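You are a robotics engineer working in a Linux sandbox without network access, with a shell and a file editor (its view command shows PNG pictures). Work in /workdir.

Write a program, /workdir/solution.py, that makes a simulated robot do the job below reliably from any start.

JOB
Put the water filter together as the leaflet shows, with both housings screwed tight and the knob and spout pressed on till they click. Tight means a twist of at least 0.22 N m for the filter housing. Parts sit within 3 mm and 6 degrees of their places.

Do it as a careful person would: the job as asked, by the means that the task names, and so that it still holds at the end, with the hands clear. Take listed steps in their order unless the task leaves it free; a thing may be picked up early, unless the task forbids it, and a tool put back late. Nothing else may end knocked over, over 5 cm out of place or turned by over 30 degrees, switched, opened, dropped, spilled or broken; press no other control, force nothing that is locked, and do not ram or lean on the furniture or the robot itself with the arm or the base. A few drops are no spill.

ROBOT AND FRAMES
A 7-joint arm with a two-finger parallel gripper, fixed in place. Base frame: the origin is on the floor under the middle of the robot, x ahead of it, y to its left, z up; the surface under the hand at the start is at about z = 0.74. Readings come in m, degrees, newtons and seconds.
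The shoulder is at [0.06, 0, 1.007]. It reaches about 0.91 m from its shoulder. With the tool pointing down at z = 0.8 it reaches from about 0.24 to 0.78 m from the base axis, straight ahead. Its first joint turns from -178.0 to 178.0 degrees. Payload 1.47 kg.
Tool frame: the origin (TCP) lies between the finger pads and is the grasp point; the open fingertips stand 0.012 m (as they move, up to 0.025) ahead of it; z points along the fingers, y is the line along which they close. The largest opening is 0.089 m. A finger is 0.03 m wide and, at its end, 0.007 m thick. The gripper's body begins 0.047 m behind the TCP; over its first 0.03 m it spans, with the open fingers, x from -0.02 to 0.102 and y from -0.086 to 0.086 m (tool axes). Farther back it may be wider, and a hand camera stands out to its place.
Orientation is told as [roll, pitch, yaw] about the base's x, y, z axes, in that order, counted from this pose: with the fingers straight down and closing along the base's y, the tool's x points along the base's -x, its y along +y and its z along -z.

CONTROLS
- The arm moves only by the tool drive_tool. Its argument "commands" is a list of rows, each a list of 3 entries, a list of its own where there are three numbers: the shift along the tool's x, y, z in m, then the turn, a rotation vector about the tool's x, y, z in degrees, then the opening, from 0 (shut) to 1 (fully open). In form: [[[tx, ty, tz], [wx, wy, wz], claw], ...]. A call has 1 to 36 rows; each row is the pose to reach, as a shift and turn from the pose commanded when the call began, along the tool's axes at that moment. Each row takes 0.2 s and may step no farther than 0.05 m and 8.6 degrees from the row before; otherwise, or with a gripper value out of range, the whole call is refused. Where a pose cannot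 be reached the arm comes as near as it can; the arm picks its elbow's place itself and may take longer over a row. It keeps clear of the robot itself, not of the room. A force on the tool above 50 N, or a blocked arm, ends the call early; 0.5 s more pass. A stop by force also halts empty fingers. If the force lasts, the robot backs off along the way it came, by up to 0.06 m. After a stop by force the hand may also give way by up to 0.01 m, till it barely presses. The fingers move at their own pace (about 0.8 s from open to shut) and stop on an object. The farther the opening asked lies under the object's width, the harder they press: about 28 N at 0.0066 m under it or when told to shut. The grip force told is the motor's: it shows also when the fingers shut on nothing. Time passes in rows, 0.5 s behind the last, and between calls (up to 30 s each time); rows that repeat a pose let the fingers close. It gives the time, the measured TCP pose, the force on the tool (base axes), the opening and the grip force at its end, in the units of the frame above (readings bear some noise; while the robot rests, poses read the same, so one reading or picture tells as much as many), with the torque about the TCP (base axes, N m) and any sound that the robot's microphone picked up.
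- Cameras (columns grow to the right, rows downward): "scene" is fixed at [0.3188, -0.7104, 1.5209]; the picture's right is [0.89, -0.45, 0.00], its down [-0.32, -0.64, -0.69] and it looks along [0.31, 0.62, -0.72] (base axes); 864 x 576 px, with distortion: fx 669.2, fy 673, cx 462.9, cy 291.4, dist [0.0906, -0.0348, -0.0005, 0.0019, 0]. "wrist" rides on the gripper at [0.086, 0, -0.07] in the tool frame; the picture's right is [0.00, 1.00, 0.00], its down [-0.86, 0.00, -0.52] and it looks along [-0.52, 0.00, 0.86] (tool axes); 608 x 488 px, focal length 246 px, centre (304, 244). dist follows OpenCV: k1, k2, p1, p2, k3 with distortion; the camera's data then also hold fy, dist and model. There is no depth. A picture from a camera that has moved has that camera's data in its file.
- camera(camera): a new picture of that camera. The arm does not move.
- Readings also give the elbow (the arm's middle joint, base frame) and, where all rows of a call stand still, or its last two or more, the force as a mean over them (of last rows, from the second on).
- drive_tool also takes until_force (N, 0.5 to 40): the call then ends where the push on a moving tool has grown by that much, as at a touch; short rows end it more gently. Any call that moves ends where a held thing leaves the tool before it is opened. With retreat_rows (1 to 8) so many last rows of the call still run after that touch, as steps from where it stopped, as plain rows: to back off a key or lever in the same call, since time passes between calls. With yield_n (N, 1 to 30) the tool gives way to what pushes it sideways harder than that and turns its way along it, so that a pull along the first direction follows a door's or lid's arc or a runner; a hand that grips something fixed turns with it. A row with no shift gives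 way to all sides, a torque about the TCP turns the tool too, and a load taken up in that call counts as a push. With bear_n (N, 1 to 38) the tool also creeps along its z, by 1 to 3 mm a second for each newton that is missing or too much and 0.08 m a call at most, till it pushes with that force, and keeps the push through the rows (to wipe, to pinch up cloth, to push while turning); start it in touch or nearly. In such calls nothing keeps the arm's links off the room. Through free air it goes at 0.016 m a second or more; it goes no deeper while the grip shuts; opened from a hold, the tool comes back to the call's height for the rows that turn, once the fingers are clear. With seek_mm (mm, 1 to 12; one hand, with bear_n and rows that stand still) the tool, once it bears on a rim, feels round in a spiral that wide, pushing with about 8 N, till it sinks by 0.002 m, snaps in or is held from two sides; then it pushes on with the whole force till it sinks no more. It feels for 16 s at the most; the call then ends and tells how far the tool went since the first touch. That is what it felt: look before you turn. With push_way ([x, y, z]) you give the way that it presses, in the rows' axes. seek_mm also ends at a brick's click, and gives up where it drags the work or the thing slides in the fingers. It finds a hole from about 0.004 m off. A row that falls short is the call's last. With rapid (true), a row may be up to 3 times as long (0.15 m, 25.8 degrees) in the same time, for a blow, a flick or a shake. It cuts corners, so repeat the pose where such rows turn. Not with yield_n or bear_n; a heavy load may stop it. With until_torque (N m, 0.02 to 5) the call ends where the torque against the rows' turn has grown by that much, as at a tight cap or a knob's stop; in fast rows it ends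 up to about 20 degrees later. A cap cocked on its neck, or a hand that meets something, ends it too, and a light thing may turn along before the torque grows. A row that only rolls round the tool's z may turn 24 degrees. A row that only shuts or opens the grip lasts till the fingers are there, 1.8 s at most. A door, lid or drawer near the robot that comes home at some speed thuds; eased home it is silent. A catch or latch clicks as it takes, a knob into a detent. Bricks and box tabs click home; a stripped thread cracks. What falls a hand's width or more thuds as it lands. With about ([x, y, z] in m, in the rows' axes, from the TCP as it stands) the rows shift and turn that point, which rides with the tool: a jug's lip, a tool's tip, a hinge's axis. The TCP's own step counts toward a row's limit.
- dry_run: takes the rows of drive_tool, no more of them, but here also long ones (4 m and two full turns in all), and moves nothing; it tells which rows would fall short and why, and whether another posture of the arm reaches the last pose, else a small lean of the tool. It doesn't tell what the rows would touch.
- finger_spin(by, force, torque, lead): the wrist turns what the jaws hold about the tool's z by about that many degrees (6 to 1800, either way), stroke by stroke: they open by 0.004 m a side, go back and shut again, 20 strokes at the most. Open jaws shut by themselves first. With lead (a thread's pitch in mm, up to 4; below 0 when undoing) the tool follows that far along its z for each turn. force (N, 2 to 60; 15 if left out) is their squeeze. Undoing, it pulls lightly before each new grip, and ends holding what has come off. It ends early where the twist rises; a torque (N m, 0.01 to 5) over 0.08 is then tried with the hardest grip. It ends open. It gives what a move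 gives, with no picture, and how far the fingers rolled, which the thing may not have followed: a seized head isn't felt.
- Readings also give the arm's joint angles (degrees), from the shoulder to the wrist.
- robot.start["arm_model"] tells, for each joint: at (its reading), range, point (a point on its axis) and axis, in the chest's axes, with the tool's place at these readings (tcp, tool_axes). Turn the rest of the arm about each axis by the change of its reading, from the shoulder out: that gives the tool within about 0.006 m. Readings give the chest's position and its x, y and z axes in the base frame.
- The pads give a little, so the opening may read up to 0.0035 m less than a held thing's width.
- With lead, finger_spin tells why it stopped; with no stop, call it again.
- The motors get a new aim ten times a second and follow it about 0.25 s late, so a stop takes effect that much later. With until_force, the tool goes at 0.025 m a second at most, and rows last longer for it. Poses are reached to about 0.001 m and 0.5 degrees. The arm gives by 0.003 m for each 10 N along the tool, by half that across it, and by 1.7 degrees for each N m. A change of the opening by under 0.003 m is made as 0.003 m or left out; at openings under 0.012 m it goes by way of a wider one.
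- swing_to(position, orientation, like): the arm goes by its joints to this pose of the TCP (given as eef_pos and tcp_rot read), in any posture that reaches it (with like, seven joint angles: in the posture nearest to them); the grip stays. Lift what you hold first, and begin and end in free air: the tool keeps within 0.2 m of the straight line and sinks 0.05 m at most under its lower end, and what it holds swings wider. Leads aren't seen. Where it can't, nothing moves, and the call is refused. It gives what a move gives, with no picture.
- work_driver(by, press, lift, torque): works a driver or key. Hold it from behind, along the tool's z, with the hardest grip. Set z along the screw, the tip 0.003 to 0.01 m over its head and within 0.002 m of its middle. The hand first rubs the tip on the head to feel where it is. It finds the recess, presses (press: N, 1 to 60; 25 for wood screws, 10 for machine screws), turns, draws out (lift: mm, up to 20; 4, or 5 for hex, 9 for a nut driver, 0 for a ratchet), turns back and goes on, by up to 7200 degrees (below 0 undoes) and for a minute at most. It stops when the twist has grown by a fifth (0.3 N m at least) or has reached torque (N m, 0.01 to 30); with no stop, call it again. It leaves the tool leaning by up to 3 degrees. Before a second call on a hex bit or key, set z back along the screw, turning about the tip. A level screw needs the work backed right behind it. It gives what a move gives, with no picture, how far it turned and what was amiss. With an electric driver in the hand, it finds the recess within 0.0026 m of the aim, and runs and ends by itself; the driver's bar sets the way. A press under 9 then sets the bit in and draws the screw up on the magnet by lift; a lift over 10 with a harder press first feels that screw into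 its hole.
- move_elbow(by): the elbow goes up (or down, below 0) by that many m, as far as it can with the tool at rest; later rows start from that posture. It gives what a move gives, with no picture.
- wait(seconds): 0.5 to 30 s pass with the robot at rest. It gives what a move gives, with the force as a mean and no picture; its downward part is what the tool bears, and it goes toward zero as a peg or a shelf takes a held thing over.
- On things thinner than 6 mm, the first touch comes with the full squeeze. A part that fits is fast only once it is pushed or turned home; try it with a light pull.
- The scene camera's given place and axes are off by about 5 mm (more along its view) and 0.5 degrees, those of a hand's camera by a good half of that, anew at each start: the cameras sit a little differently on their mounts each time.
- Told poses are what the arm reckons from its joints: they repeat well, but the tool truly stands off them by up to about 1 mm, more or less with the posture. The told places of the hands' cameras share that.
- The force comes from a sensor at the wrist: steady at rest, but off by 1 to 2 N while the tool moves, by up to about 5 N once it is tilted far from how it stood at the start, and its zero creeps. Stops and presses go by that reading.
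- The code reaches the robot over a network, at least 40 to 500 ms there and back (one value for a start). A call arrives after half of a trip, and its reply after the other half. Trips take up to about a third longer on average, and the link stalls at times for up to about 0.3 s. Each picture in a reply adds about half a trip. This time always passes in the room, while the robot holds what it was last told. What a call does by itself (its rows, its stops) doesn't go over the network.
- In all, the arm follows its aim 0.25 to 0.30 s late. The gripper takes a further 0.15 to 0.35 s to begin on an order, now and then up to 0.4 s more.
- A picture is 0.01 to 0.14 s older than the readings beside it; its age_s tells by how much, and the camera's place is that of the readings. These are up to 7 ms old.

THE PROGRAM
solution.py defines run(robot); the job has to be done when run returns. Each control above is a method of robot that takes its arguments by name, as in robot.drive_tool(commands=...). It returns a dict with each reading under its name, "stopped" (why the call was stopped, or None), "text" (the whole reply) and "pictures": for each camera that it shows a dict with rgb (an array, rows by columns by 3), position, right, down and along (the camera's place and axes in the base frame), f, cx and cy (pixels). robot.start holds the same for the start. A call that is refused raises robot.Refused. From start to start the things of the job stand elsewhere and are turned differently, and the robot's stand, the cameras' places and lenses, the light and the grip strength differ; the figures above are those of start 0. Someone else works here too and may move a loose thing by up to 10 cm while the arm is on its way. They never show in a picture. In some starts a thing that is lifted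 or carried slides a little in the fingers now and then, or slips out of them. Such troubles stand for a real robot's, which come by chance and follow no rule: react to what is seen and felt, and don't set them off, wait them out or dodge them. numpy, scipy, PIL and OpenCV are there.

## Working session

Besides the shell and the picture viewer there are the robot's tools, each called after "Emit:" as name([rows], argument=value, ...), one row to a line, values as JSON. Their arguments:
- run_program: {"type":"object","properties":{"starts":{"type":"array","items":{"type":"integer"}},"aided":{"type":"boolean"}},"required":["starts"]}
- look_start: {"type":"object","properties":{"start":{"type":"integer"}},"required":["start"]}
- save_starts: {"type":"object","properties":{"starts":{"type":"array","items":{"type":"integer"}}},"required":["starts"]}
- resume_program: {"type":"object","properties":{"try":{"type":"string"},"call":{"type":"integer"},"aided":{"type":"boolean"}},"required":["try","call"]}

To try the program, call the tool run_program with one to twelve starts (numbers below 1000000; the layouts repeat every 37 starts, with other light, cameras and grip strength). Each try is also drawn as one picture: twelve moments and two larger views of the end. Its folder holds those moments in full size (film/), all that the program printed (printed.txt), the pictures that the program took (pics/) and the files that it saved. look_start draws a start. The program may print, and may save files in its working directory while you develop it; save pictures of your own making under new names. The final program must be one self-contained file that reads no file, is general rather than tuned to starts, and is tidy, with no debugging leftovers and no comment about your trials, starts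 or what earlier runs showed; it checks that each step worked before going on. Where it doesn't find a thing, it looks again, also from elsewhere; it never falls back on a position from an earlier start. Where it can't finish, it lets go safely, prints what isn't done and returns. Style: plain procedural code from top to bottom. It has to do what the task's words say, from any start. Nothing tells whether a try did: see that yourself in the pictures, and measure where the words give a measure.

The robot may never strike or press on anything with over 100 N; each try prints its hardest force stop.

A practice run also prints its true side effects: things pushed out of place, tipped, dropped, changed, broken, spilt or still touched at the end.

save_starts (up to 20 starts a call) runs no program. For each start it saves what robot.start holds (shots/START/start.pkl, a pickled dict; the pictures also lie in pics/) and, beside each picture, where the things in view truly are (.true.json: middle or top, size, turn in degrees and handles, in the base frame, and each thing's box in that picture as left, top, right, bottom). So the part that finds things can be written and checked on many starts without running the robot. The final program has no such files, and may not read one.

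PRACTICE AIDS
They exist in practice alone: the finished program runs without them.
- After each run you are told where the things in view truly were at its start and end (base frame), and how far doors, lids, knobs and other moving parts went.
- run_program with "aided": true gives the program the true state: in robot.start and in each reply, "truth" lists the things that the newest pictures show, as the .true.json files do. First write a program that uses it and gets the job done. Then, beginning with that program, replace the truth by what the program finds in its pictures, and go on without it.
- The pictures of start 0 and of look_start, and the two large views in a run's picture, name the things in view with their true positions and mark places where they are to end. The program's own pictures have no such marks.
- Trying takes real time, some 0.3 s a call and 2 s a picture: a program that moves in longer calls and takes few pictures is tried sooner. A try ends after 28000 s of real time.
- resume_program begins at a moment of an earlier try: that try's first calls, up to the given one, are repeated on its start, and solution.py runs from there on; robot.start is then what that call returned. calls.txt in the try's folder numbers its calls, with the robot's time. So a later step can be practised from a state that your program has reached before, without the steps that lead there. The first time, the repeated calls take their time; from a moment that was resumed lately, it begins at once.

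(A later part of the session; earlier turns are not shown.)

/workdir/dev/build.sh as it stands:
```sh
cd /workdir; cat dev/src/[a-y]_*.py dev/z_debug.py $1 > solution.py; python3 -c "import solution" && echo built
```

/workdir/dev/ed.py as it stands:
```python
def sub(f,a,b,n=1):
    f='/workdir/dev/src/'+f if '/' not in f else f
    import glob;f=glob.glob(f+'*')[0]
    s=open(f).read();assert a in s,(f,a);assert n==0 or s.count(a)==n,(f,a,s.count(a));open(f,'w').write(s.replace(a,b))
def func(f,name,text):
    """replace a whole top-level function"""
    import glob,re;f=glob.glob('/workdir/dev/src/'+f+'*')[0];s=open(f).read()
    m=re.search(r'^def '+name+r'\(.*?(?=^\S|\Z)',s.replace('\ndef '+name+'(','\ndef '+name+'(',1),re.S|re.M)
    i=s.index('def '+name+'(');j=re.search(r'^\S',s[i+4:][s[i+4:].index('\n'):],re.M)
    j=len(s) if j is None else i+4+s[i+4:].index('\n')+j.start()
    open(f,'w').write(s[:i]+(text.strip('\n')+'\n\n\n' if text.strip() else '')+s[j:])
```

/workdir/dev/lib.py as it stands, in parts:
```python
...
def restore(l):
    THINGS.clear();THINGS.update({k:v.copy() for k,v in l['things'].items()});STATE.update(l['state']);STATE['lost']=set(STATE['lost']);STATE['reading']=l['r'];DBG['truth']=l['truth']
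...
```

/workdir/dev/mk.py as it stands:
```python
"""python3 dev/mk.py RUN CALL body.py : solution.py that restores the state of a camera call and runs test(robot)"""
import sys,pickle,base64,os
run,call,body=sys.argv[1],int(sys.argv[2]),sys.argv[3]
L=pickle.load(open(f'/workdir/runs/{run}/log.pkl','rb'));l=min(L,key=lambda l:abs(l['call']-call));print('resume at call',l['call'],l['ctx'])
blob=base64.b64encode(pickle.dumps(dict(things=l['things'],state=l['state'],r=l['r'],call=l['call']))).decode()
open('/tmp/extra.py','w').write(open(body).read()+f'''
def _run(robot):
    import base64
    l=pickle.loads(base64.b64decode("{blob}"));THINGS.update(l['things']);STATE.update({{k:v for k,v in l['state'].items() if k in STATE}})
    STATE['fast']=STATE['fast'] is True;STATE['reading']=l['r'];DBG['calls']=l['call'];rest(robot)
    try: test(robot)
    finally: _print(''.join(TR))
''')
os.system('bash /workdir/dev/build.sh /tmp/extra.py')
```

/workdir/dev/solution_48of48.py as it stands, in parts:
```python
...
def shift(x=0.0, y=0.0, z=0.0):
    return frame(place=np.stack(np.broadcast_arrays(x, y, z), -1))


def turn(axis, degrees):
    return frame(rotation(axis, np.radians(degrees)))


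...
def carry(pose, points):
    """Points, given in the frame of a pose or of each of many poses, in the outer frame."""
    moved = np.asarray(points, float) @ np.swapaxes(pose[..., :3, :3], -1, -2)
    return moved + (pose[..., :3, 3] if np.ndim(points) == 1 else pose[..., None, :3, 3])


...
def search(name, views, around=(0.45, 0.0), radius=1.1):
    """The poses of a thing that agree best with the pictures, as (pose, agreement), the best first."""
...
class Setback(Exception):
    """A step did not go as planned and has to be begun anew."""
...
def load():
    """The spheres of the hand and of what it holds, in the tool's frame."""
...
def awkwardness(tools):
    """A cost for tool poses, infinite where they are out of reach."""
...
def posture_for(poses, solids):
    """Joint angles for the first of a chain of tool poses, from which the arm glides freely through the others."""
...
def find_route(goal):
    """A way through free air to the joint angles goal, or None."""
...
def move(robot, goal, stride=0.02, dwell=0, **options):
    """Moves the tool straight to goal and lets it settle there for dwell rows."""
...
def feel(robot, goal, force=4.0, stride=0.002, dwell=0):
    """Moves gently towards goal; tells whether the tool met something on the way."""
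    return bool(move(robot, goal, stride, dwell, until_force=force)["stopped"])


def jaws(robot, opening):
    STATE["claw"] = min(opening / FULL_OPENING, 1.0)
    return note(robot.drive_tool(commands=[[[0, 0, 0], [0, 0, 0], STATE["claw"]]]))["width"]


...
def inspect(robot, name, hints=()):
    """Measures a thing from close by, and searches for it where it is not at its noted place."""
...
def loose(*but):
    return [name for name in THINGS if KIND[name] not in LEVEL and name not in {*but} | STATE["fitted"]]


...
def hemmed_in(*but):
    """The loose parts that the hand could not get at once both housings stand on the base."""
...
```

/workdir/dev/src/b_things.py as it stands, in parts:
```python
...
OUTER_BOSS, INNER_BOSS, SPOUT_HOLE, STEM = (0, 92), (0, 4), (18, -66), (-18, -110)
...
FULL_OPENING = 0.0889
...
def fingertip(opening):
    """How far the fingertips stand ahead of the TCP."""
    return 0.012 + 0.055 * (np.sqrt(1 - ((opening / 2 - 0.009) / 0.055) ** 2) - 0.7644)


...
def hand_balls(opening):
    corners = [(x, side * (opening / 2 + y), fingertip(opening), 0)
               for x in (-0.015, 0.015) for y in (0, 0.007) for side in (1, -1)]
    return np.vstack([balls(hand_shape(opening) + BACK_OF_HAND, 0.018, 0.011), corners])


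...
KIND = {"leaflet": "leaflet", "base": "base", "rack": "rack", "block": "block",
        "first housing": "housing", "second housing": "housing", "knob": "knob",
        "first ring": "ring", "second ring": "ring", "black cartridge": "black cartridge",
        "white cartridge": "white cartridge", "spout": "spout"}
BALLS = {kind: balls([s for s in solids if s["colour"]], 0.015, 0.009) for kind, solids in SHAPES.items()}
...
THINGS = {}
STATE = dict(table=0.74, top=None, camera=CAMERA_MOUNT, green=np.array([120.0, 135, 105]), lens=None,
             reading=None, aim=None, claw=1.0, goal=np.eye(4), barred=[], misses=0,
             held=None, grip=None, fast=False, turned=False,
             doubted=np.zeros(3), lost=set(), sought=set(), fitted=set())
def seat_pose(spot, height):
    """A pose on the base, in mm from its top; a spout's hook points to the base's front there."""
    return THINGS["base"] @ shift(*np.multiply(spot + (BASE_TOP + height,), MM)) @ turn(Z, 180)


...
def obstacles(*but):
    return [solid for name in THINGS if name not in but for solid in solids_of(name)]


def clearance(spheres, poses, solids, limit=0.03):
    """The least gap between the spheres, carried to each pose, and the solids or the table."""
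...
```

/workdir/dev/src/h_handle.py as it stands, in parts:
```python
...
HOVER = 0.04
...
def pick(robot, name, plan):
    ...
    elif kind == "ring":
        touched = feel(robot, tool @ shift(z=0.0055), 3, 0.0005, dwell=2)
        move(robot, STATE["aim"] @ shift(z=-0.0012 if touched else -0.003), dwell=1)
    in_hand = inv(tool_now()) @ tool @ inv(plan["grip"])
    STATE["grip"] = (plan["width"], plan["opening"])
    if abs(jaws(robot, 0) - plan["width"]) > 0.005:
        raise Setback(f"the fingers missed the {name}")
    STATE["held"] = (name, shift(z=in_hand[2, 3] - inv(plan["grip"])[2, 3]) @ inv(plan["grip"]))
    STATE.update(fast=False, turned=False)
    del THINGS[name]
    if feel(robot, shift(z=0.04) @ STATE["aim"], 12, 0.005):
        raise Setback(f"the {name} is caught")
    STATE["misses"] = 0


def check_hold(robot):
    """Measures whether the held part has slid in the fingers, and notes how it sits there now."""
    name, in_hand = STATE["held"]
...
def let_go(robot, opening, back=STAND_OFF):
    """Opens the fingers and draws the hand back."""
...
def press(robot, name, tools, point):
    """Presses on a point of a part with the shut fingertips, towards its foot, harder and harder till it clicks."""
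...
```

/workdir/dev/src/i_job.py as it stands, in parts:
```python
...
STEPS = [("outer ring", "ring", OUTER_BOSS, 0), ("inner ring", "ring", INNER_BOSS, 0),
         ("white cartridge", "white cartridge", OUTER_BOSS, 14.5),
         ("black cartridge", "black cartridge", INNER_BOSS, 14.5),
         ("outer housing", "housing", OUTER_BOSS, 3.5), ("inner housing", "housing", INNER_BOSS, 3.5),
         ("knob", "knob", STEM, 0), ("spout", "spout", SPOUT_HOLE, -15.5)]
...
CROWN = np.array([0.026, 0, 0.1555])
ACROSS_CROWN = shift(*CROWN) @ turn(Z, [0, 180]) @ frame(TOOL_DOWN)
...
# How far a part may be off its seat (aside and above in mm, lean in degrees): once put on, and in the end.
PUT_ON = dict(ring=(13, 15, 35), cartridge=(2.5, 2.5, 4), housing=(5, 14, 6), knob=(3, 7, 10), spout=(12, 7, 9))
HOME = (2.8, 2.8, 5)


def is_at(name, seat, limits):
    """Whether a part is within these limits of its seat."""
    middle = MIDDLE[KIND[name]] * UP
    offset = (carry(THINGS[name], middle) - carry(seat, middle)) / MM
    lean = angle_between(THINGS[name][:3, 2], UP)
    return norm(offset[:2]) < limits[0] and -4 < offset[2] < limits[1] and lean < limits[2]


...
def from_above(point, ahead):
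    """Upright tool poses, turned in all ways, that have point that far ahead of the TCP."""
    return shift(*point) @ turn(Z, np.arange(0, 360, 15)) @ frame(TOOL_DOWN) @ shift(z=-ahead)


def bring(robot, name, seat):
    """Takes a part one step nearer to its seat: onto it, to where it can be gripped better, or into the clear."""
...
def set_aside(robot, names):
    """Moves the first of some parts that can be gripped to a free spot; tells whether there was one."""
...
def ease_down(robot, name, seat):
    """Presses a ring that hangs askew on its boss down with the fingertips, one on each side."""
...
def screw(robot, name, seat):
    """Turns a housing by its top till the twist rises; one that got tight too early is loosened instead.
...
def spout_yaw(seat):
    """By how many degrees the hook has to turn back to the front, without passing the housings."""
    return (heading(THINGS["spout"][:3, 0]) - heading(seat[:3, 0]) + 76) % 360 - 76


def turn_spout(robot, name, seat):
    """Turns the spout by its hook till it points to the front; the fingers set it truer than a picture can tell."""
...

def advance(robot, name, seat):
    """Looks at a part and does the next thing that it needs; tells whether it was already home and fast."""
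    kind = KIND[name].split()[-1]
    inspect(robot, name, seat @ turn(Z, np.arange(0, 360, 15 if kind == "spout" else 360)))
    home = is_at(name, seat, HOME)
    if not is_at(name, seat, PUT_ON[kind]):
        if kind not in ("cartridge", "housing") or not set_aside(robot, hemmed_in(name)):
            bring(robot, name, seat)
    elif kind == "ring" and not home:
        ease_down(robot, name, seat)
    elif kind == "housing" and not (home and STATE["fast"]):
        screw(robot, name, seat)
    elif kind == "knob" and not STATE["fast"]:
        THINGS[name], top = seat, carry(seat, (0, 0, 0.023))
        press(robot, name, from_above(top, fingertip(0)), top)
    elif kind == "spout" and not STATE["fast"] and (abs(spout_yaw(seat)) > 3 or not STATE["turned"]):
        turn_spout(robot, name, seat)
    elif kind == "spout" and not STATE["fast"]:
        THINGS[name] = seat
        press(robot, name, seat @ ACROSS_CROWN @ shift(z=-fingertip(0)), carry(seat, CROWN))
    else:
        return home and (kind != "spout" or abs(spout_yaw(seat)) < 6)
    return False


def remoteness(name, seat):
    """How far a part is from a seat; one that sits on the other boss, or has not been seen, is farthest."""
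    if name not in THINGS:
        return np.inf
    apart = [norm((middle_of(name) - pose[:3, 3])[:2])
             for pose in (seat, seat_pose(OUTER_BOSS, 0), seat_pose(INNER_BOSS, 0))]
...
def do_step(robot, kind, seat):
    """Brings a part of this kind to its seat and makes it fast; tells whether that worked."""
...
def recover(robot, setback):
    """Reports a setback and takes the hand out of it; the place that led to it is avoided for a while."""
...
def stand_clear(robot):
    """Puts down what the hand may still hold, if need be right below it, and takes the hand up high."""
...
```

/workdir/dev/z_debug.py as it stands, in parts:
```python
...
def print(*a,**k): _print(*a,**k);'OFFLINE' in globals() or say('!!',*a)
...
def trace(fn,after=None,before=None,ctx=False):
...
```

```bash
cd /workdir; python3 - <<'EOF'
import re,glob,collections,numpy as np
D=collections.defaultdict(list);odd=[]
for f in sorted(glob.glob('/workdir/runs/0[45]*/trace.txt')+glob.glob('/workdir/runs/03[0-9]*/trace.txt')):
    L=open(f).read().split('\n')
    for i,l in enumerate(L[:-2]):
        m=re.search(r'inspect \d+s (?:first |second |white |black )?(\w+) at ',l);k=re.search(r'is_at (\w+) \[(.*?)\]',L[i+1])
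        if m and k:
            v=np.array(k.group(2).split(),float)
            if '=====' in L[i+2]: D[m.group(1)].append(v)
            elif k.group(1)=='False' and not(m.group(1)=='housing' and v[0]<2.8 and 6<v[1]<12 and v[2]<5): odd.append((f.split('/')[3],m.group(1),v.tolist(),l[l.find('err'):] if 'err' in l else ''))
for n,v in D.items():
    v=np.array(v);print(n,len(v),'aside',np.percentile(v[:,0],[50,99,100]).round(1),'up',np.percentile(v[:,1],[0,1,50,99,100]).round(1),'lean',np.percentile(v[:,2],[50,99,100]).round(1))
for o in odd: print(*o)
EOF
```

```text
ring 162 aside [0.4 1.1 1.1] up [-0.2 -0.1 -0.   0.2  0.6] lean [0.  0.2 0.6]
cartridge 156 aside [0.7 1.7 2.4] up [-1.9 -1.7 -0.7  0.4  0.6] lean [0.2 1.4 2.3]
housing 149 aside [0.3 1.6 1.9] up [-3.5 -2.5 -0.9  0.6  2.5] lean [0.4 2.1 2.4]
knob 74 aside [0.3 1.6 1.7] up [-0.3 -0.2  0.   0.1  0.2] lean [0.  0.1 0.2]
spout 72 aside [0.3 0.8 1. ] up [0.9 0.9 1.2 1.6 1.6] lean [0.6 1.4 1.7]
030_start16 ring [0.2, 5.5, 13.5] err [ 0.1  0.5 -0.3] true tilt 14 yaw -82.0
030_start19 ring [0.3, 7.2, 14.9] err [-0.4  0.4  0.3] true tilt 165 yaw -160.0
031_start28 ring [0.3, 6.7, 10.5] err [ 0.3  0.5 -1. ] true tilt 14 yaw -97.0
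035_start19 ring [7.6, 9.8, 19.3] err [-1.5  0.1 -0.4] true tilt 21 yaw -53.0
036_start3 ring [12.4, 9.5, 19.3] err [-0.3  0.  -1.4] true tilt 21 yaw -89.0
036_start3 ring [11.8, 9.7, 20.5] err [-0.7  0.5 -1.2] true tilt 21 yaw -93.0
036_start3 ring [0.3, 5.6, 12.6] err [-0.6 -0.2 -2.3] true tilt 14 yaw -97.0
037_start41 ring [0.4, 6.4, 13.8] err [ 0.1  0.6 -1. ] true tilt 14 yaw -81.0
037_start44 ring [0.5, 6.4, 13.1] err [-0.3 -1.1 -0.6] true tilt 166 yaw 85.0
037_start45 ring [0.5, 5.5, 11.7] err [ 0.4  0.1 -1.6] true tilt 14 yaw -88.0
041_start49 ring [0.3, 4.7, 11.7] err [-0.7  0.1 -0.5] true tilt 12 yaw -92.0
041_start50 ring [2.3, 8.6, 18.4] err [-0.3 -0.1 -0.4] true tilt 19 yaw -95.0
041_start50 ring [10.9, 9.3, 17.8] err [ 0.  -0.3 -0.8] true tilt 20 yaw -132.0
042_start57 ring [0.2, 5.5, 12.3] err [-0.8  0.5 -1.3] true tilt 12 yaw -148.0
042_start60 knob [2.0, 3.1, 5.3] err [ 0.8 -2.2 -0.6] true tilt 0 yaw 124.0
042_start60 knob [2.3, 3.3, 5.1] err [ 1.4 -2.4  1.6] true tilt 0 yaw 124.0
042_start61 ring [0.4, 7.2, 14.7] err [0.4 0.6 3.4] true tilt 14 yaw -86.0
042_start61 ring [0.5, 5.8, 12.8] err [1.  1.1 2. ] true tilt 14 yaw -92.0
043_start107 ring [2.2, 8.6, 18.9] 
043_start108 ring [0.3, -0.3, 6.6] 
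045_start17 ring [2.9, 8.4, 18.3] err [ 0.4 -0.  -0.6] true tilt 19 yaw -87.0
046_start7 ring [0.6, 6.9, 11.8] err [0.8 0.1 0.6] true tilt 12 yaw -72.0
047_start15 ring [6.2, 9.2, 19.4] err [-0.1 -0.4 -1.1] true tilt 21 yaw -97.0
047_start15 ring [4.5, 9.0, 18.7] err [-0.6 -0.3 -0.3] true tilt 20 yaw -101.0
047_start4 ring [0.4, 6.2, 13.7] err [ 0.  0. -1.] true tilt 14 yaw -88.0
047_start8 ring [2.6, 8.5, 19.3] err [ 0.5  0.6 -0.4] true tilt 19 yaw -40.0
053_start150 ring [3.9, 0.1, 0.1] err [1.3 3.7 3.7] true tilt 0 yaw -92.0
053_start155 ring [3.3, 0.3, 0.2] err [-0.1  3.2  0.4] true tilt 0 yaw -94.0
```

```bash
cd /workdir; cat > /tmp/e.py <<'EOF'
exec(open('/workdir/dev/ed.py').read())
sub('i_', '''PUT_ON = dict(ring=(13, 15, 35), cartridge=(2.5, 2.5, 4), housing=(5, 14, 6), knob=(3, 7, 10), spout=(12, 7, 9))
HOME = (2.8, 2.8, 5)
''', '''# A seat centres the part that is down on it, so the limit aside leaves room for the error of the measurement.
PUT_ON = dict(ring=(13, 15, 35), cartridge=(5, 2.5, 4), housing=(5, 14, 6), knob=(6, 7, 10), spout=(12, 7, 9))
HOME = (5, 2.8, 5)
''')
sub('i_','-4 < offset[2]','-6 < offset[2]')
func('i_','advance','''
def advance(robot, name, seat):
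    """Looks at a part and does the next thing that it needs; tells whether it was already home and fast.

    A part that has clicked is only looked at, and never pulled or turned again.
    """
    kind = KIND[name].split()[-1]
    inspect(robot, name, seat @ turn(Z, np.arange(0, 360, 15 if kind == "spout" else 360)))
    put_on, home = is_at(name, seat, PUT_ON[kind]), is_at(name, seat, HOME)
    if kind in ("knob", "spout") and STATE["fast"]:
        return put_on and (kind == "knob" or abs(spout_yaw(seat)) < 6)
    if not put_on:
        if kind not in ("cartridge", "housing") or not set_aside(robot, hemmed_in(name)):
            bring(robot, name, seat)
    elif kind == "ring" and not home:
        ease_down(robot, name, seat)
    elif kind == "housing" and not (home and STATE["fast"]):
        screw(robot, name, seat)
    elif kind == "knob":
        THINGS[name], top = seat, carry(seat, (0, 0, 0.023))
        press(robot, name, from_above(top, fingertip(0)), top)
    elif kind == "spout" and (abs(spout_yaw(seat)) > 3 or not STATE["turned"]):
        turn_spout(robot, name, seat)
    elif kind == "spout":
        THINGS[name] = seat
        press(robot, name, seat @ ACROSS_CROWN @ shift(z=-fingertip(0)), carry(seat, CROWN))
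    else:
        return home
    return False
''')
sub('h_', '''    STATE.update(fast=False, turned=False)
    del THINGS[name]
    if feel(robot, shift(z=0.04) @ STATE["aim"], 12, 0.005):
        raise Setback(f"the {name} is caught")
    STATE["misses"] = 0
''', '''    del THINGS[name]
    gripping = STATE["aim"]
    if feel(robot, shift(z=0.04) @ gripping, 12, 0.005):
        move(robot, gripping, 0.005, dwell=1)
        let_go(robot, plan["opening"])
        raise Setback(f"the {name} is caught")
    STATE.update(fast=False, turned=False, misses=0)
''')
EOF
python3 /tmp/e.py; awk 'length>120{print FILENAME": "FNR": "length}' dev/src/*.py; cat > /tmp/b.py <<'EOF'
def test(robot):
    seat=seat_pose(STEM,0);THINGS['knob']=seat;jaws(robot,FULL_OPENING)
    try: bring(robot,'knob',seat)
    except Setback as s: recover(robot,s)
    print('held',STATE['held'] and STATE['held'][0],'fast',STATE['fast'])
    for i in range(5):
        if advance(robot,'knob',seat): print('knob home',i);break
    STATE['fitted'].add('knob');THINGS['knob']=seat
    do_step(robot,'spout',seat_pose(*STEPS[7][2:]));stand_clear(robot)
EOF
python3 dev/mk.py 053_start155 452 /tmp/b.py
```

```text
built
resume at call 452 ('inspect', 'knob')
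```

Emit:
resume_program(try="053_start155", call=452, aided=true)

```text
start 155: the program ran to its end; ended at 1240 s after 120 calls; force stops 0; side effects: none; picture: runs/057_start155/film.png
truly, at the start (base frame, m): sealing ring middle [0.587, -0.148, 0.754], turned -91.0 degrees; white filter cartridge middle [0.54, 0.068, 0.787], turned -16.0 degrees; sealing ring middle [0.59, -0.235, 0.754], turned -90.0 degrees; black filter cartridge middle [0.515, 0.292, 0.787], turned -51.0 degrees; filter housing middle [0.822, 0.25, 0.768], turned 86.0 degrees; filter housing middle [0.563, 0.452, 0.768], turned -27.0 degrees; spout middle [0.569, -0.078, 0.75], turned -132.0 degrees; tap knob middle [0.813, -0.206, 0.751], turned -111.0 degrees
truly, at the end (base frame, m): sealing ring middle [0.639, 0.192, 0.77], turned -94.0 degrees; white filter cartridge middle [0.64, 0.192, 0.83], turned -11.0 degrees; sealing ring middle [0.64, 0.104, 0.77], turned -85.0 degrees; black filter cartridge middle [0.641, 0.104, 0.83], turned -51.0 degrees; filter housing middle [0.64, 0.192, 0.839], turned 113.0 degrees; filter housing middle [0.64, 0.104, 0.839], turned -102.0 degrees; spout middle [0.637, 0.034, 0.831], turned -90.0 degrees; tap knob middle [0.622, -0.01, 0.779], turned -92.0 degrees
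trying again: the knob is caught
held None fast True
knob home 0
[454] plan knob seat=True 1s cost 0.80 w 0.030/0.046 lean 0 tcp [ 0.      0.     30.8797] tilt 0 yz 0.00 xz 0.00 spare 0.159
[464]     drive_tool stopped in row 3: dF was aske  z=0.7999 F=[-0.6, -1.1, 0.3] w=0.03
[467] !! trying again: the knob is caught
[468] !! held None fast True
[478] inspect 1s knob at [ 0.6207 -0.009   0.7784] tilt 0.0 err [-1.3  1.   0.4] true tilt 0 yaw -92.0
[478]   is_at True [ 1.7 -0.3  0.2] 
[478] !! knob home 0
[489] inspect 3s spout at [ 0.5662 -0.081   0.7517] tilt 90.5 err [-0.2  0.7  1.9] true tilt 91 yaw -132.0
[489] plan spout seat=True 1s cost 2.22 w 0.009/0.025 lean 70 tcp [  0.      19.7641 106.416 ] tilt 21 yz 0.10 xz -0.35 spare 0.303
[499] picked met 0.58 w 0.0089 dz 0.2
[501] hold met 0.37/0.47 w 0.0089 d [-2.3  0.1  2.3  0.  -0.   0. ]  err [-0.5  1.   2.5] true tilt 91 yaw -133.0
[501] place seat=True 0s tilt 70 yz 0.00 xz 0.94 spare 0.080
[505] hold met 0.41/0.50 w 0.0089 d [-0.1  0.   4.  -0.  -0.   0. ]  err [-2.3 -0.7  0.5] true tilt 1 yaw -93.0
[509]     drive_tool stopped in row 17: dF was ask  z=0.8738 F=[-4.9, -1.4, -0.1] w=0.0089
[513]     drive_tool stopped in row 28: dF was ask  z=0.8607 F=[-5.1, -1.5, 1.1] w=0.0089
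[514]     drive_tool stopped in row 6: dF was aske  z=0.8606 F=[-5.3, -1.5, 1.4] w=0.0089
[514] lowered True [-0.2 -0.1 -1. ] F [-5.3, -1.5, 1.4]
[526] inspect 3s spout at [0.6327 0.0348 0.8324] tilt 0.9 err [ 0.1 -1.1  0.5] true tilt 0 yaw -93.0
[526]   is_at True [0.5 0.9 0.7] -2.5
[543] inspect 3s spout at [0.6326 0.0341 0.8324] tilt 0.2 err [1.1 0.4 0.6] true tilt 0 yaw -90.0
[543]   is_at True [0.5 1.  0.1] -0.3
[550]     drive_tool stopped in row 11: dF was ask  z=0.9328 F=[-0.5, -0.1, 0.6] w=0.0
[556]     drive_tool  {'heard': 'snap'} z=0.9313 F=[-3.0, -0.4, 25.8] w=0.0
[559] press True [(24, [-4.0, -0.0, 23.0]), (28, [-4.0, -0.0, 26.0]), (10, [-1.0, -0.0, 12.0]), (2, [0.0, -0.0, 4.0])]
[568] inspect 3s spout at [0.6317 0.034  0.8325] tilt 0.5 err [-0.9  0.3  1.6] true tilt 0 yaw -90.0
[568]   is_at True [0.5 1.2 0.4] -1.2
[568] ===== spout True t=1230

cpu 17 pics 15
```

```bash
cd /workdir; cat dev/src/[a-y]_*.py > solution.py; head -20 runs/057_start155/printed.txt | cut -c1-200
```

```text
trying again: the knob is caught
held None fast True
knob home 0
[454] plan knob seat=True 1s cost 0.80 w 0.030/0.046 lean 0 tcp [ 0.      0.     30.8797] tilt 0 yz 0.00 xz 0.00 spare 0.159
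[464]     drive_tool stopped in row 3: dF was aske  z=0.7999 F=[-0.6, -1.1, 0.3] w=0.03
[467] !! trying again: the knob is caught
[468] !! held None fast True
[478] inspect 1s knob at [ 0.6207 -0.009   0.7784] tilt 0.0 err [-1.3  1.   0.4] true tilt 0 yaw -92.0
[478]   is_at True [ 1.7 -0.3  0.2] 
[478] !! knob home 0
[489] inspect 3s spout at [ 0.5662 -0.081   0.7517] tilt 90.5 err [-0.2  0.7  1.9] true tilt 91 yaw -132.0
[489] plan spout seat=True 1s cost 2.22 w 0.009/0.025 lean 70 tcp [  0.      19.7641 106.416 ] tilt 21 yz 0.10 xz -0.35 spare 0.303
[499] picked met 0.58 w 0.0089 dz 0.2
[501] hold met 0.37/0.47 w 0.0089 d [-2.3  0.1  2.3  0.  -0.   0. ]  err [-0.5  1.   2.5] true tilt 91 yaw -133.0
[501] place seat=True 0s tilt 70 yz 0.00 xz 0.94 spare 0.080
[505] hold met 0.41/0.50 w 0.0089 d [-0.1  0.   4.  -0.  -0.   0. ]  err [-2.3 -0.7  0.5] true tilt 1 yaw -93.0
[509]     drive_tool stopped in row 17: dF was ask  z=0.8738 F=[-4.9, -1.4, -0.1] w=0.0089
[513]     drive_tool stopped in row 28: dF was ask  z=0.8607 F=[-5.1, -1.5, 1.1] w=0.0089
[514]     drive_tool stopped in row 6: dF was aske  z=0.8606 F=[-5.3, -1.5, 1.4] w=0.0089
[514] lowered True [-0.2 -0.1 -1. ] F [-5.3, -1.5, 1.4]
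```

```bash
cd /workdir; cat dev/src/[a-y]_*.py > solution.py; python3 -c "import solution; print('ok')"; grep -nE "open\(|pickle|truth|DEBUG|start ?[0-9]|trial" solution.py; cp solution.py dev/solution_final_candidate.py
```

```text
ok
```

Emit:
run_program(starts=[159,160,161,162,163,164,165,166,167,168,169,170])

```text
start 159: the program ran to its end; ended at 1040 s after 516 calls; force stops 0; side effects: none; picture: runs/058_start159/film.png
truly, at the start (base frame, m): sealing ring middle [0.54, -0.295, 0.754], turned -90.0 degrees; white filter cartridge middle [0.543, 0.145, 0.787], turned 6.0 degrees; sealing ring middle [0.54, -0.385, 0.754], turned -90.0 degrees; black filter cartridge middle [0.524, 0.207, 0.787], turned -166.0 degrees; filter housing middle [0.522, 0.312, 0.768], turned 104.0 degrees; filter housing middle [0.676, 0.177, 0.768], turned 167.0 degrees; spout middle [0.469, -0.031, 0.751], turned 74.0 degrees; tap knob middle [0.568, -0.458, 0.751], turned -93.0 degrees
truly, at the end (base frame, m): sealing ring middle [0.59, 0.042, 0.77], turned -95.0 degrees; white filter cartridge middle [0.591, 0.042, 0.83], turned 6.0 degrees; sealing ring middle [0.59, -0.046, 0.77], turned -97.0 degrees; black filter cartridge middle [0.591, -0.046, 0.83], turned -173.0 degrees; filter housing middle [0.59, -0.046, 0.839], turned -107.0 degrees; filter housing middle [0.59, 0.042, 0.839], turned 104.0 degrees; spout middle [0.587, -0.116, 0.831], turned -90.0 degrees; tap knob middle [0.572, -0.16, 0.779], turned -105.0 degrees
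the filter is put together

start 160: the program ran to its end; ended at 1204 s after 665 calls; force stops 0; side effects: none; picture: runs/058_start160/film.png
truly, at the start (base frame, m): sealing ring middle [0.54, -0.195, 0.754], turned -90.0 degrees; white filter cartridge middle [0.65, 0.357, 0.787], turned 82.0 degrees; sealing ring middle [0.542, -0.27, 0.754], turned -88.0 degrees; black filter cartridge middle [0.461, 0.155, 0.787], turned 35.0 degrees; filter housing middle [0.69, 0.035, 0.768], turned -29.0 degrees; filter housing middle [0.758, 0.426, 0.768], turned 133.0 degrees; spout middle [0.403, 0.021, 0.751], turned 87.0 degrees; tap knob middle [0.445, -0.286, 0.751], turned -38.0 degrees
truly, at the end (base frame, m): sealing ring middle [0.59, 0.143, 0.77], turned -90.0 degrees; white filter cartridge middle [0.591, 0.143, 0.83], turned 82.0 degrees; sealing ring middle [0.59, 0.055, 0.77], turned -82.0 degrees; black filter cartridge middle [0.591, 0.054, 0.83], turned 30.0 degrees; filter housing middle [0.59, 0.142, 0.839], turned -134.0 degrees; filter housing middle [0.59, 0.054, 0.839], turned 44.0 degrees; spout middle [0.587, -0.016, 0.831], turned -90.0 degrees; tap knob middle [0.572, -0.06, 0.779], turned -43.0 degrees
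trying again: stopped in row 9: the held thing left the tool; the commanded pose is now the measured one
trying again: the second ring has left the fingers
trying again: the fingers missed the second ring
trying again: stopped in row 5: the held thing left the tool; the commanded pose is now the measured one
trying again: stopped in row 11: the held thing left the tool; the commanded pose is now the measured one
the filter is put together

start 161: the program ran to its end; ended at 1105 s after 527 calls; force stops 0; side effects: none; picture: runs/058_start161/film.png
truly, at the start (base frame, m): sealing ring middle [0.538, -0.206, 0.754], turned -89.0 degrees; white filter cartridge middle [0.477, -0.045, 0.787], turned 101.0 degrees; sealing ring middle [0.543, -0.279, 0.754], turned -92.0 degrees; black filter cartridge middle [0.563, 0.269, 0.787], turned -33.0 degrees; filter housing middle [0.819, 0.325, 0.768], turned -71.0 degrees; filter housing middle [0.7, 0.121, 0.768], turned -105.0 degrees; spout middle [0.73, -0.041, 0.751], turned 72.0 degrees; tap knob middle [0.426, -0.295, 0.751], turned 18.0 degrees
truly, at the end (base frame, m): sealing ring middle [0.59, 0.142, 0.77], turned -84.0 degrees; white filter cartridge middle [0.59, 0.143, 0.83], turned 95.0 degrees; sealing ring middle [0.589, 0.054, 0.77], turned -83.0 degrees; black filter cartridge middle [0.59, 0.053, 0.83], turned -33.0 degrees; filter housing middle [0.59, 0.054, 0.839], turned -106.0 degrees; filter housing middle [0.59, 0.142, 0.839], turned 129.0 degrees; spout middle [0.587, -0.016, 0.831], turned -90.0 degrees; tap knob middle [0.572, -0.06, 0.779], turned 14.0 degrees
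trying again: stopped in row 1: the held thing left the tool; the commanded pose is now the measured one
the filter is put together

start 162: the program ran to its end; ended at 1084 s after 484 calls; force stops 0; side effects: none; picture: runs/058_start162/film.png
truly, at the start (base frame, m): sealing ring middle [0.538, -0.245, 0.754], turned -89.0 degrees; white filter cartridge middle [0.439, -0.008, 0.787], turned -76.0 degrees; sealing ring middle [0.54, -0.335, 0.754], turned -90.0 degrees; black filter cartridge middle [0.436, 0.083, 0.787], turned 175.0 degrees; filter housing middle [0.498, 0.278, 0.768], turned 157.0 degrees; filter housing middle [0.62, 0.22, 0.768], turned -84.0 degrees; spout middle [0.689, -0.124, 0.751], turned -81.0 degrees; tap knob middle [0.373, -0.104, 0.751], turned 105.0 degrees
truly, at the end (base frame, m): sealing ring middle [0.589, 0.092, 0.77], turned -89.0 degrees; white filter cartridge middle [0.59, 0.092, 0.83], turned -76.0 degrees; sealing ring middle [0.59, 0.004, 0.77], turned -79.0 degrees; black filter cartridge middle [0.59, 0.005, 0.83], turned 180.0 degrees; filter housing middle [0.59, 0.004, 0.839], turned -105.0 degrees; filter housing middle [0.59, 0.092, 0.839], turned 108.0 degrees; spout middle [0.587, -0.066, 0.831], turned -90.0 degrees; tap knob middle [0.572, -0.11, 0.779], turned 91.0 degrees
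the filter is put together

start 163: the program ran to its end; ended at 1169 s after 566 calls; force stops 0; side effects: none; picture: runs/058_start163/film.png
truly, at the start (base frame, m): sealing ring middle [0.59, -0.145, 0.754], turned -90.0 degrees; white filter cartridge middle [0.567, 0.293, 0.787], turned 157.0 degrees; sealing ring middle [0.59, -0.235, 0.754], turned -90.0 degrees; black filter cartridge middle [0.451, 0.266, 0.787], turned 61.0 degrees; filter housing middle [0.74, 0.035, 0.768], turned 160.0 degrees; filter housing middle [0.744, 0.196, 0.768], turned 69.0 degrees; spout middle [0.807, -0.085, 0.751], turned -39.0 degrees; tap knob middle [0.468, -0.096, 0.751], turned 96.0 degrees
truly, at the end (base frame, m): sealing ring middle [0.64, 0.192, 0.77], turned -86.0 degrees; white filter cartridge middle [0.64, 0.192, 0.83], turned 157.0 degrees; sealing ring middle [0.64, 0.105, 0.77], turned -91.0 degrees; black filter cartridge middle [0.64, 0.105, 0.83], turned 61.0 degrees; filter housing middle [0.64, 0.104, 0.839], turned -111.0 degrees; filter housing middle [0.64, 0.192, 0.839], turned 120.0 degrees; spout middle [0.637, 0.034, 0.831], turned -90.0 degrees; tap knob middle [0.622, -0.01, 0.779], turned 93.0 degrees
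trying again: stopped in row 7: the held thing left the tool; the commanded pose is now the measured one
the filter is put together

start 164: the program ran to its end; ended at 1008 s after 488 calls; force stops 0; side effects: none; picture: runs/058_start164/film.png
truly, at the start (base frame, m): sealing ring middle [0.54, -0.145, 0.754], turned -90.0 degrees; white filter cartridge middle [0.558, 0.475, 0.787], turned -90.0 degrees; sealing ring middle [0.541, -0.232, 0.754], turned -86.0 degrees; black filter cartridge middle [0.531, 0.558, 0.787], turned -85.0 degrees; filter housing middle [0.508, 0.191, 0.768], turned -142.0 degrees; filter housing middle [0.426, 0.401, 0.768], turned -25.0 degrees; spout middle [0.766, 0.114, 0.751], turned -37.0 degrees; tap knob middle [0.733, -0.05, 0.751], turned -98.0 degrees
truly, at the end (base frame, m): sealing ring middle [0.59, 0.192, 0.77], turned -90.0 degrees; white filter cartridge middle [0.59, 0.193, 0.83], turned -85.0 degrees; sealing ring middle [0.59, 0.104, 0.77], turned -85.0 degrees; black filter cartridge middle [0.591, 0.105, 0.83], turned -90.0 degrees; filter housing middle [0.59, 0.192, 0.839], turned 153.0 degrees; filter housing middle [0.59, 0.104, 0.839], turned -102.0 degrees; spout middle [0.587, 0.034, 0.831], turned -90.0 degrees; tap knob middle [0.572, -0.01, 0.779], turned -99.0 degrees
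the filter is put together

start 165: the program ran to its end; ended at 1082 s after 561 calls; force stops 0; side effects: none; picture: runs/058_start165/film.png
truly, at the start (base frame, m): sealing ring middle [0.54, -0.245, 0.754], turned -90.0 degrees; white filter cartridge middle [0.435, -0.044, 0.787], turned 84.0 degrees; sealing ring middle [0.539, -0.33, 0.754], turned -87.0 degrees; black filter cartridge middle [0.76, 0.345, 0.787], turned 176.0 degrees; filter housing middle [0.497, 0.344, 0.768], turned -44.0 degrees; filter housing middle [0.5, 0.186, 0.768], turned 74.0 degrees; spout middle [0.643, -0.291, 0.75], turned -168.0 degrees; tap knob middle [0.516, 0.012, 0.751], turned -121.0 degrees
truly, at the end (base frame, m): sealing ring middle [0.59, 0.092, 0.77], turned -85.0 degrees; white filter cartridge middle [0.59, 0.091, 0.83], turned 119.0 degrees; sealing ring middle [0.59, 0.004, 0.77], turned -82.0 degrees; black filter cartridge middle [0.59, 0.005, 0.83], turned 175.0 degrees; filter housing middle [0.59, 0.004, 0.839], turned -103.0 degrees; filter housing middle [0.59, 0.092, 0.839], turned 90.0 degrees; spout middle [0.587, -0.066, 0.831], turned -90.0 degrees; tap knob middle [0.572, -0.11, 0.779], turned -78.0 degrees
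trying again: stopped in row 5: the held thing left the tool; the commanded pose is now the measured one
the filter is put together

start 166: the program ran to its end; ended at 1992 s after 1124 calls; force stops 0; side effects: none; picture: runs/058_start166/film.png
truly, at the start (base frame, m): sealing ring middle [0.54, 0.105, 0.754], turned -90.0 degrees; white filter cartridge middle [0.672, 0.491, 0.787], turned -56.0 degrees; sealing ring middle [0.54, 0.015, 0.754], turned -90.0 degrees; black filter cartridge middle [0.413, 0.555, 0.787], turned -154.0 degrees; filter housing middle [0.504, 0.376, 0.768], turned -137.0 degrees; filter housing middle [0.762, 0.461, 0.768], turned 118.0 degrees; spout middle [0.52, 0.201, 0.761], turned -177.0 degrees; tap knob middle [0.66, 0.215, 0.751], turned 75.0 degrees
truly, at the end (base frame, m): sealing ring middle [0.59, 0.442, 0.77], turned -32.0 degrees; white filter cartridge middle [0.59, 0.442, 0.83], turned -51.0 degrees; sealing ring middle [0.59, 0.354, 0.77], turned -91.0 degrees; black filter cartridge middle [0.59, 0.354, 0.83], turned 90.0 degrees; filter housing middle [0.59, 0.442, 0.839], turned -98.0 degrees; filter housing middle [0.59, 0.354, 0.839], turned 70.0 degrees; spout middle [0.621, 0.301, 0.832], turned 142.0 degrees; tap knob middle [0.572, 0.24, 0.779], turned 75.0 degrees
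trying again: stopped in row 8: the held thing left the tool; the commanded pose is now the measured one
trying again: stopped in row 9: the held thing left the tool; the commanded pose is now the measured one
trying again: stopped in row 11: the held thing left the tool; the commanded pose is now the measured one
trying again: stopped in row 8: the held thing left the tool; the commanded pose is now the measured one
trying again: stopped in row 11: the held thing left the tool; the commanded pose is now the measured one
trying again: no way to the spout
trying again: no way to the spout
trying again: no way to the spout
trying again: no way to the spout
trying again: no way to the spout
trying again: no way to the spout
trying again: no way to the spout
trying again: no way to the spout
trying again: no way to the spout
trying again: no way to the spout
trying again: no way to the spout
trying again: no way to the spout
trying again: no way to the spout
trying again: no way to the spout
trying again: no way to the spout
trying again: no way to the spout
trying again: no way to the spout
trying again: no way to the spout
trying again: no way to the spout
trying again: no way to the spout
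trying again: no way to the spout
trying again: no way to the spout
trying again: no way to the spout
trying again: no way to the spout
trying again: no way to the spout
trying again: no way to the spout
trying again: no way to the spout
trying again: no way to the spout
not done: spout

start 167: the program ran to its end; ended at 1208 s after 564 calls; force stops 1, the hardest at 50 N; side effects: none; picture: runs/058_start167/film.png
truly, at the start (base frame, m): sealing ring middle [0.54, -0.195, 0.754], turned -90.0 degrees; white filter cartridge middle [0.439, 0.057, 0.787], turned -62.0 degrees; sealing ring middle [0.539, -0.288, 0.754], turned -90.0 degrees; black filter cartridge middle [0.47, 0.218, 0.787], turned -96.0 degrees; filter housing middle [0.69, 0.022, 0.768], turned 34.0 degrees; filter housing middle [0.642, 0.282, 0.768], turned 59.0 degrees; spout middle [0.782, -0.166, 0.751], turned -98.0 degrees; tap knob middle [0.515, -0.079, 0.751], turned 143.0 degrees
truly, at the end (base frame, m): sealing ring middle [0.59, 0.142, 0.77], turned -76.0 degrees; white filter cartridge middle [0.59, 0.142, 0.83], turned -57.0 degrees; sealing ring middle [0.59, 0.054, 0.77], turned 169.0 degrees; black filter cartridge middle [0.59, 0.055, 0.83], turned -96.0 degrees; filter housing middle [0.59, 0.054, 0.839], turned -119.0 degrees; filter housing middle [0.59, 0.142, 0.839], turned 108.0 degrees; spout middle [0.587, -0.016, 0.831], turned -90.0 degrees; tap knob middle [0.572, -0.06, 0.779], turned 143.0 degrees
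trying again: stopped in row 5: the held thing left the tool; the commanded pose is now the measured one
trying again: the hand met something on its way to the second housing
trying again: stopped in row 21: the force on the tool passed its limit at 50 N (the readings are from after the stop); the commanded pose is now the measured one
trying again: no place for the held part
the filter is put together

start 168: the program ran to its end; ended at 1346 s after 692 calls; force stops 0; side effects: none; picture: runs/058_start168/film.png
truly, at the start (base frame, m): sealing ring middle [0.315, -0.591, 0.754], turned -135.0 degrees; white filter cartridge middle [0.373, -0.365, 0.787], turned -68.0 degrees; sealing ring middle [0.251, -0.654, 0.754], turned -135.0 degrees; black filter cartridge middle [0.637, -0.267, 0.787], turned 155.0 degrees; filter housing middle [0.487, -0.278, 0.768], turned 32.0 degrees; filter housing middle [0.717, -0.48, 0.768], turned -155.0 degrees; spout middle [0.639, -0.417, 0.751], turned 35.0 degrees; tap knob middle [0.136, -0.539, 0.751], turned 10.0 degrees
truly, at the end (base frame, m): sealing ring middle [0.588, -0.387, 0.77], turned -136.0 degrees; white filter cartridge middle [0.588, -0.388, 0.83], turned -63.0 degrees; sealing ring middle [0.526, -0.45, 0.77], turned 35.0 degrees; black filter cartridge middle [0.526, -0.45, 0.83], turned 160.0 degrees; filter housing middle [0.588, -0.388, 0.839], turned 63.0 degrees; filter housing middle [0.526, -0.45, 0.839], turned -117.0 degrees; spout middle [0.474, -0.497, 0.831], turned -135.0 degrees; tap knob middle [0.433, -0.518, 0.779], turned 14.0 degrees
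trying again: the second ring has left the fingers
the filter is put together

start 169: the program ran to its end; ended at 1259 s after 554 calls; force stops 0; side effects: none; picture: runs/058_start169/film.png
truly, at the start (base frame, m): sealing ring middle [0.539, -0.387, 0.754], turned -88.0 degrees; white filter cartridge middle [0.521, -0.172, 0.787], turned 178.0 degrees; sealing ring middle [0.496, -0.495, 0.755], turned -69.0 degrees; black filter cartridge middle [0.705, -0.058, 0.787], turned 94.0 degrees; filter housing middle [0.716, 0.112, 0.768], turned -142.0 degrees; filter housing middle [0.588, 0.232, 0.768], turned 103.0 degrees; spout middle [0.457, -0.533, 0.751], turned 103.0 degrees; tap knob middle [0.448, -0.36, 0.751], turned 9.0 degrees
truly, at the end (base frame, m): sealing ring middle [0.59, -0.058, 0.77], turned -90.0 degrees; white filter cartridge middle [0.59, -0.058, 0.83], turned -178.0 degrees; sealing ring middle [0.59, -0.146, 0.77], turned -79.0 degrees; black filter cartridge middle [0.591, -0.146, 0.83], turned 79.0 degrees; filter housing middle [0.59, -0.058, 0.839], turned 99.0 degrees; filter housing middle [0.59, -0.146, 0.839], turned 30.0 degrees; spout middle [0.587, -0.216, 0.831], turned -90.0 degrees; tap knob middle [0.572, -0.26, 0.779], turned 4.0 degrees
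the filter is put together

start 170: the program ran to its end; ended at 1141 s after 551 calls; force stops 0; side effects: none; picture: runs/058_start170/film.png
truly, at the start (base frame, m): sealing ring middle [0.536, -0.002, 0.754], turned -89.0 degrees; white filter cartridge middle [0.673, 0.354, 0.787], turned 35.0 degrees; sealing ring middle [0.539, -0.085, 0.754], turned -92.0 degrees; black filter cartridge middle [0.547, 0.637, 0.787], turned -140.0 degrees; filter housing middle [0.496, 0.297, 0.768], turned 90.0 degrees; filter housing middle [0.703, 0.568, 0.768], turned -131.0 degrees; spout middle [0.685, -0.001, 0.751], turned 113.0 degrees; tap knob middle [0.723, -0.141, 0.751], turned 135.0 degrees
truly, at the end (base frame, m): sealing ring middle [0.59, 0.343, 0.77], turned -91.0 degrees; white filter cartridge middle [0.59, 0.342, 0.83], turned 36.0 degrees; sealing ring middle [0.59, 0.255, 0.77], turned -101.0 degrees; black filter cartridge middle [0.59, 0.255, 0.83], turned -145.0 degrees; filter housing middle [0.59, 0.342, 0.839], turned 128.0 degrees; filter housing middle [0.59, 0.254, 0.839], turned -83.0 degrees; spout middle [0.587, 0.184, 0.831], turned -90.0 degrees; tap knob middle [0.572, 0.14, 0.779], turned 131.0 degrees
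the filter is put together
```

View /workdir/runs/058_start166/film.png

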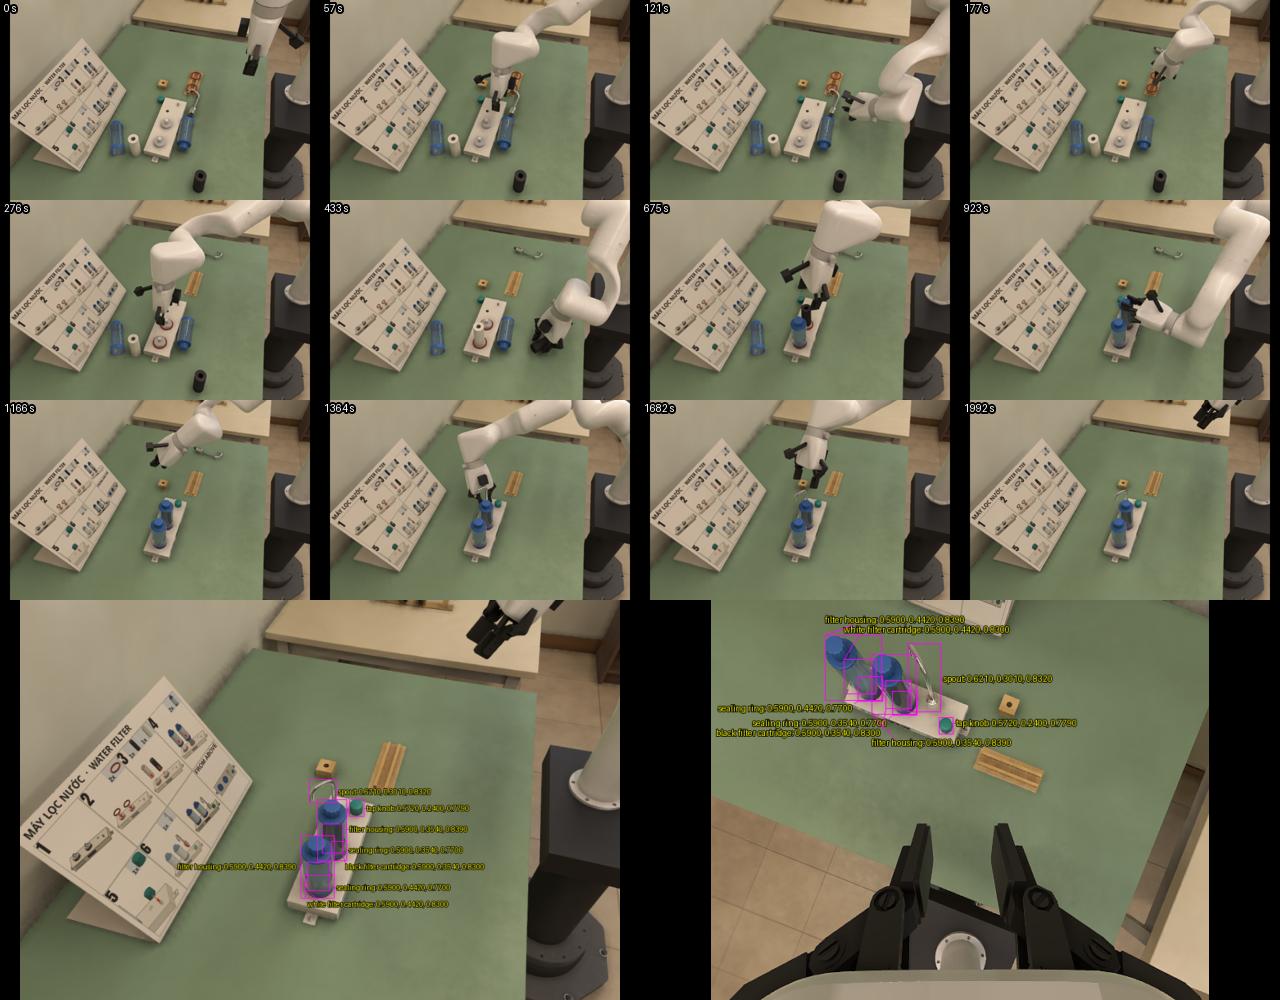

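```bash
cd /workdir; cat > /tmp/t101.py <<'EOF'
exec(open('/workdir/dev/lib.py').read())
logs={}
for f in sorted(glob.glob('/workdir/runs/0[345]*/log.pkl')):
    if os.path.getsize(f)>2e5: logs[int(f.split('start')[1].split('/')[0])%37]=f
def ways(name,paths,opening):
    room=np.minimum(clearance(hand_balls(opening),paths[:,0],obstacles(name,'base')),clearance(hand_balls(opening),paths,obstacles(name,'base',*loose())).min(1))
    if not (room>0.002).any(): return 'R'
    ok=(room>0.002)&np.isfinite(awkwardness(paths).mean(1))
    if not ok.any(): return 'A'
    r='P'
    for p in paths[ok]:
        j=posture_for([p[0]@shift(z=-HOVER),*p[::4],p[-1]],obstacles())
        if j is not None:
            if find_route(j): return '.'
            r='F'
    return r
YAWS=np.arange(-75,284,15)
_print('     ',YAWS)
for k in sorted(logs):
    if len(sys.argv)>1 and k not in map(int,sys.argv[1:]): continue
    l=pickle.load(open(logs[k],'rb'))[-1];restore(l);STATE.update(held=None,barred=[],lost=set());STATE['reading']=dict(l['r'],width=0.036)
    for n,s in zip(['first ring','second ring','white cartridge','black cartridge','first housing','second housing','knob','spout'],STEPS): THINGS[n]=seat_pose(*s[2:]);STATE['fitted']=STATE['fitted']|{n}
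    STATE['fitted']-={'spout'};seat=THINGS['spout'];out=[]
    for piece in(400,90):
        o=''
        for y in YAWS:
            THINGS['spout']=seat@turn(Z,y);end=max(y-piece,0)
            if clearance(BALLS['spout'],THINGS['spout'],obstacles('spout','base'))<0: o+='x';continue
            poses=seat@turn(Z,np.linspace(y,end,int(abs(y-end)/5)+3))
            o+=ways('spout',poses@ACROSS_CROWN[:,None]@shift(z=-0.009),0.036)
        out.append(o)
    _print(f'{k:2d}',*out,''.join('.' if c>0.008 else 'x' for c in clearance(BALLS['spout'],seat@turn(Z,YAWS),obstacles('spout','base'))) if k==0 else '',flush=True)
EOF
timeout 550 python3 /tmp/t101.py 2>&1 | tail -42
```

```text
      [-75 -60 -45 -30 -15   0  15  30  45  60  75  90 105 120 135 150 165 180 195 210 225 240 255 270]
 0 xx.....................x xx.....................x xxx...................xx
 1 xx.....................x xx.....................x 
 2 xx.....................x xx.....................x 
 3 xx.....................x xx.....................x 
 4 xx.....................x xx.....................x 
 5 xx.....................x xx.....................x 
 6 xx.....................x xx.....................x 
 7 xx.....................x xx.....................x 
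 8 xx.....................x xx.....................x 
 9 xx.....................x xx.....................x 
10 xx.....................x xx.....................x 
11 xx.....................x xx.....................x 
12 xx.....................x xx.....................x 
13 xx.....................x xx.....................x 
14 xx.....................x xx.....................x 
15 xx.....................x xx.....................x 
16 xx.....................x xx.....................x 
17 xx.....................x xx.....................x 
18 xx.................PPPPx xx.....................x 
19 xx.....................x xx.....................x 
20 xx..............PP.....x xx..............PP.....x 
21 xx.....................x xx.....................x 
22 xx.....................x xx.....................x 
23 xx.....................x xx.....................x 
24 xx.....................x xx.....................x 
25 xx.....................x xx.....................x 
26 xx.....................x xx.....................x 
27 xx.....................x xx.....................x 
28 xx.....................x xx.....................x 
29 xx.....................x xx.....................x 
30 xx.....................x xx.....................x 
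31 xx.....................x xx.....................x 
32 xx.....................x xx.....................x 
33 xx.....................x xx.....................x 
34 xx.....................x xx.....................x 
35 xx.....................x xx.....................x 
36 xx.....................x xx.....................x 
```

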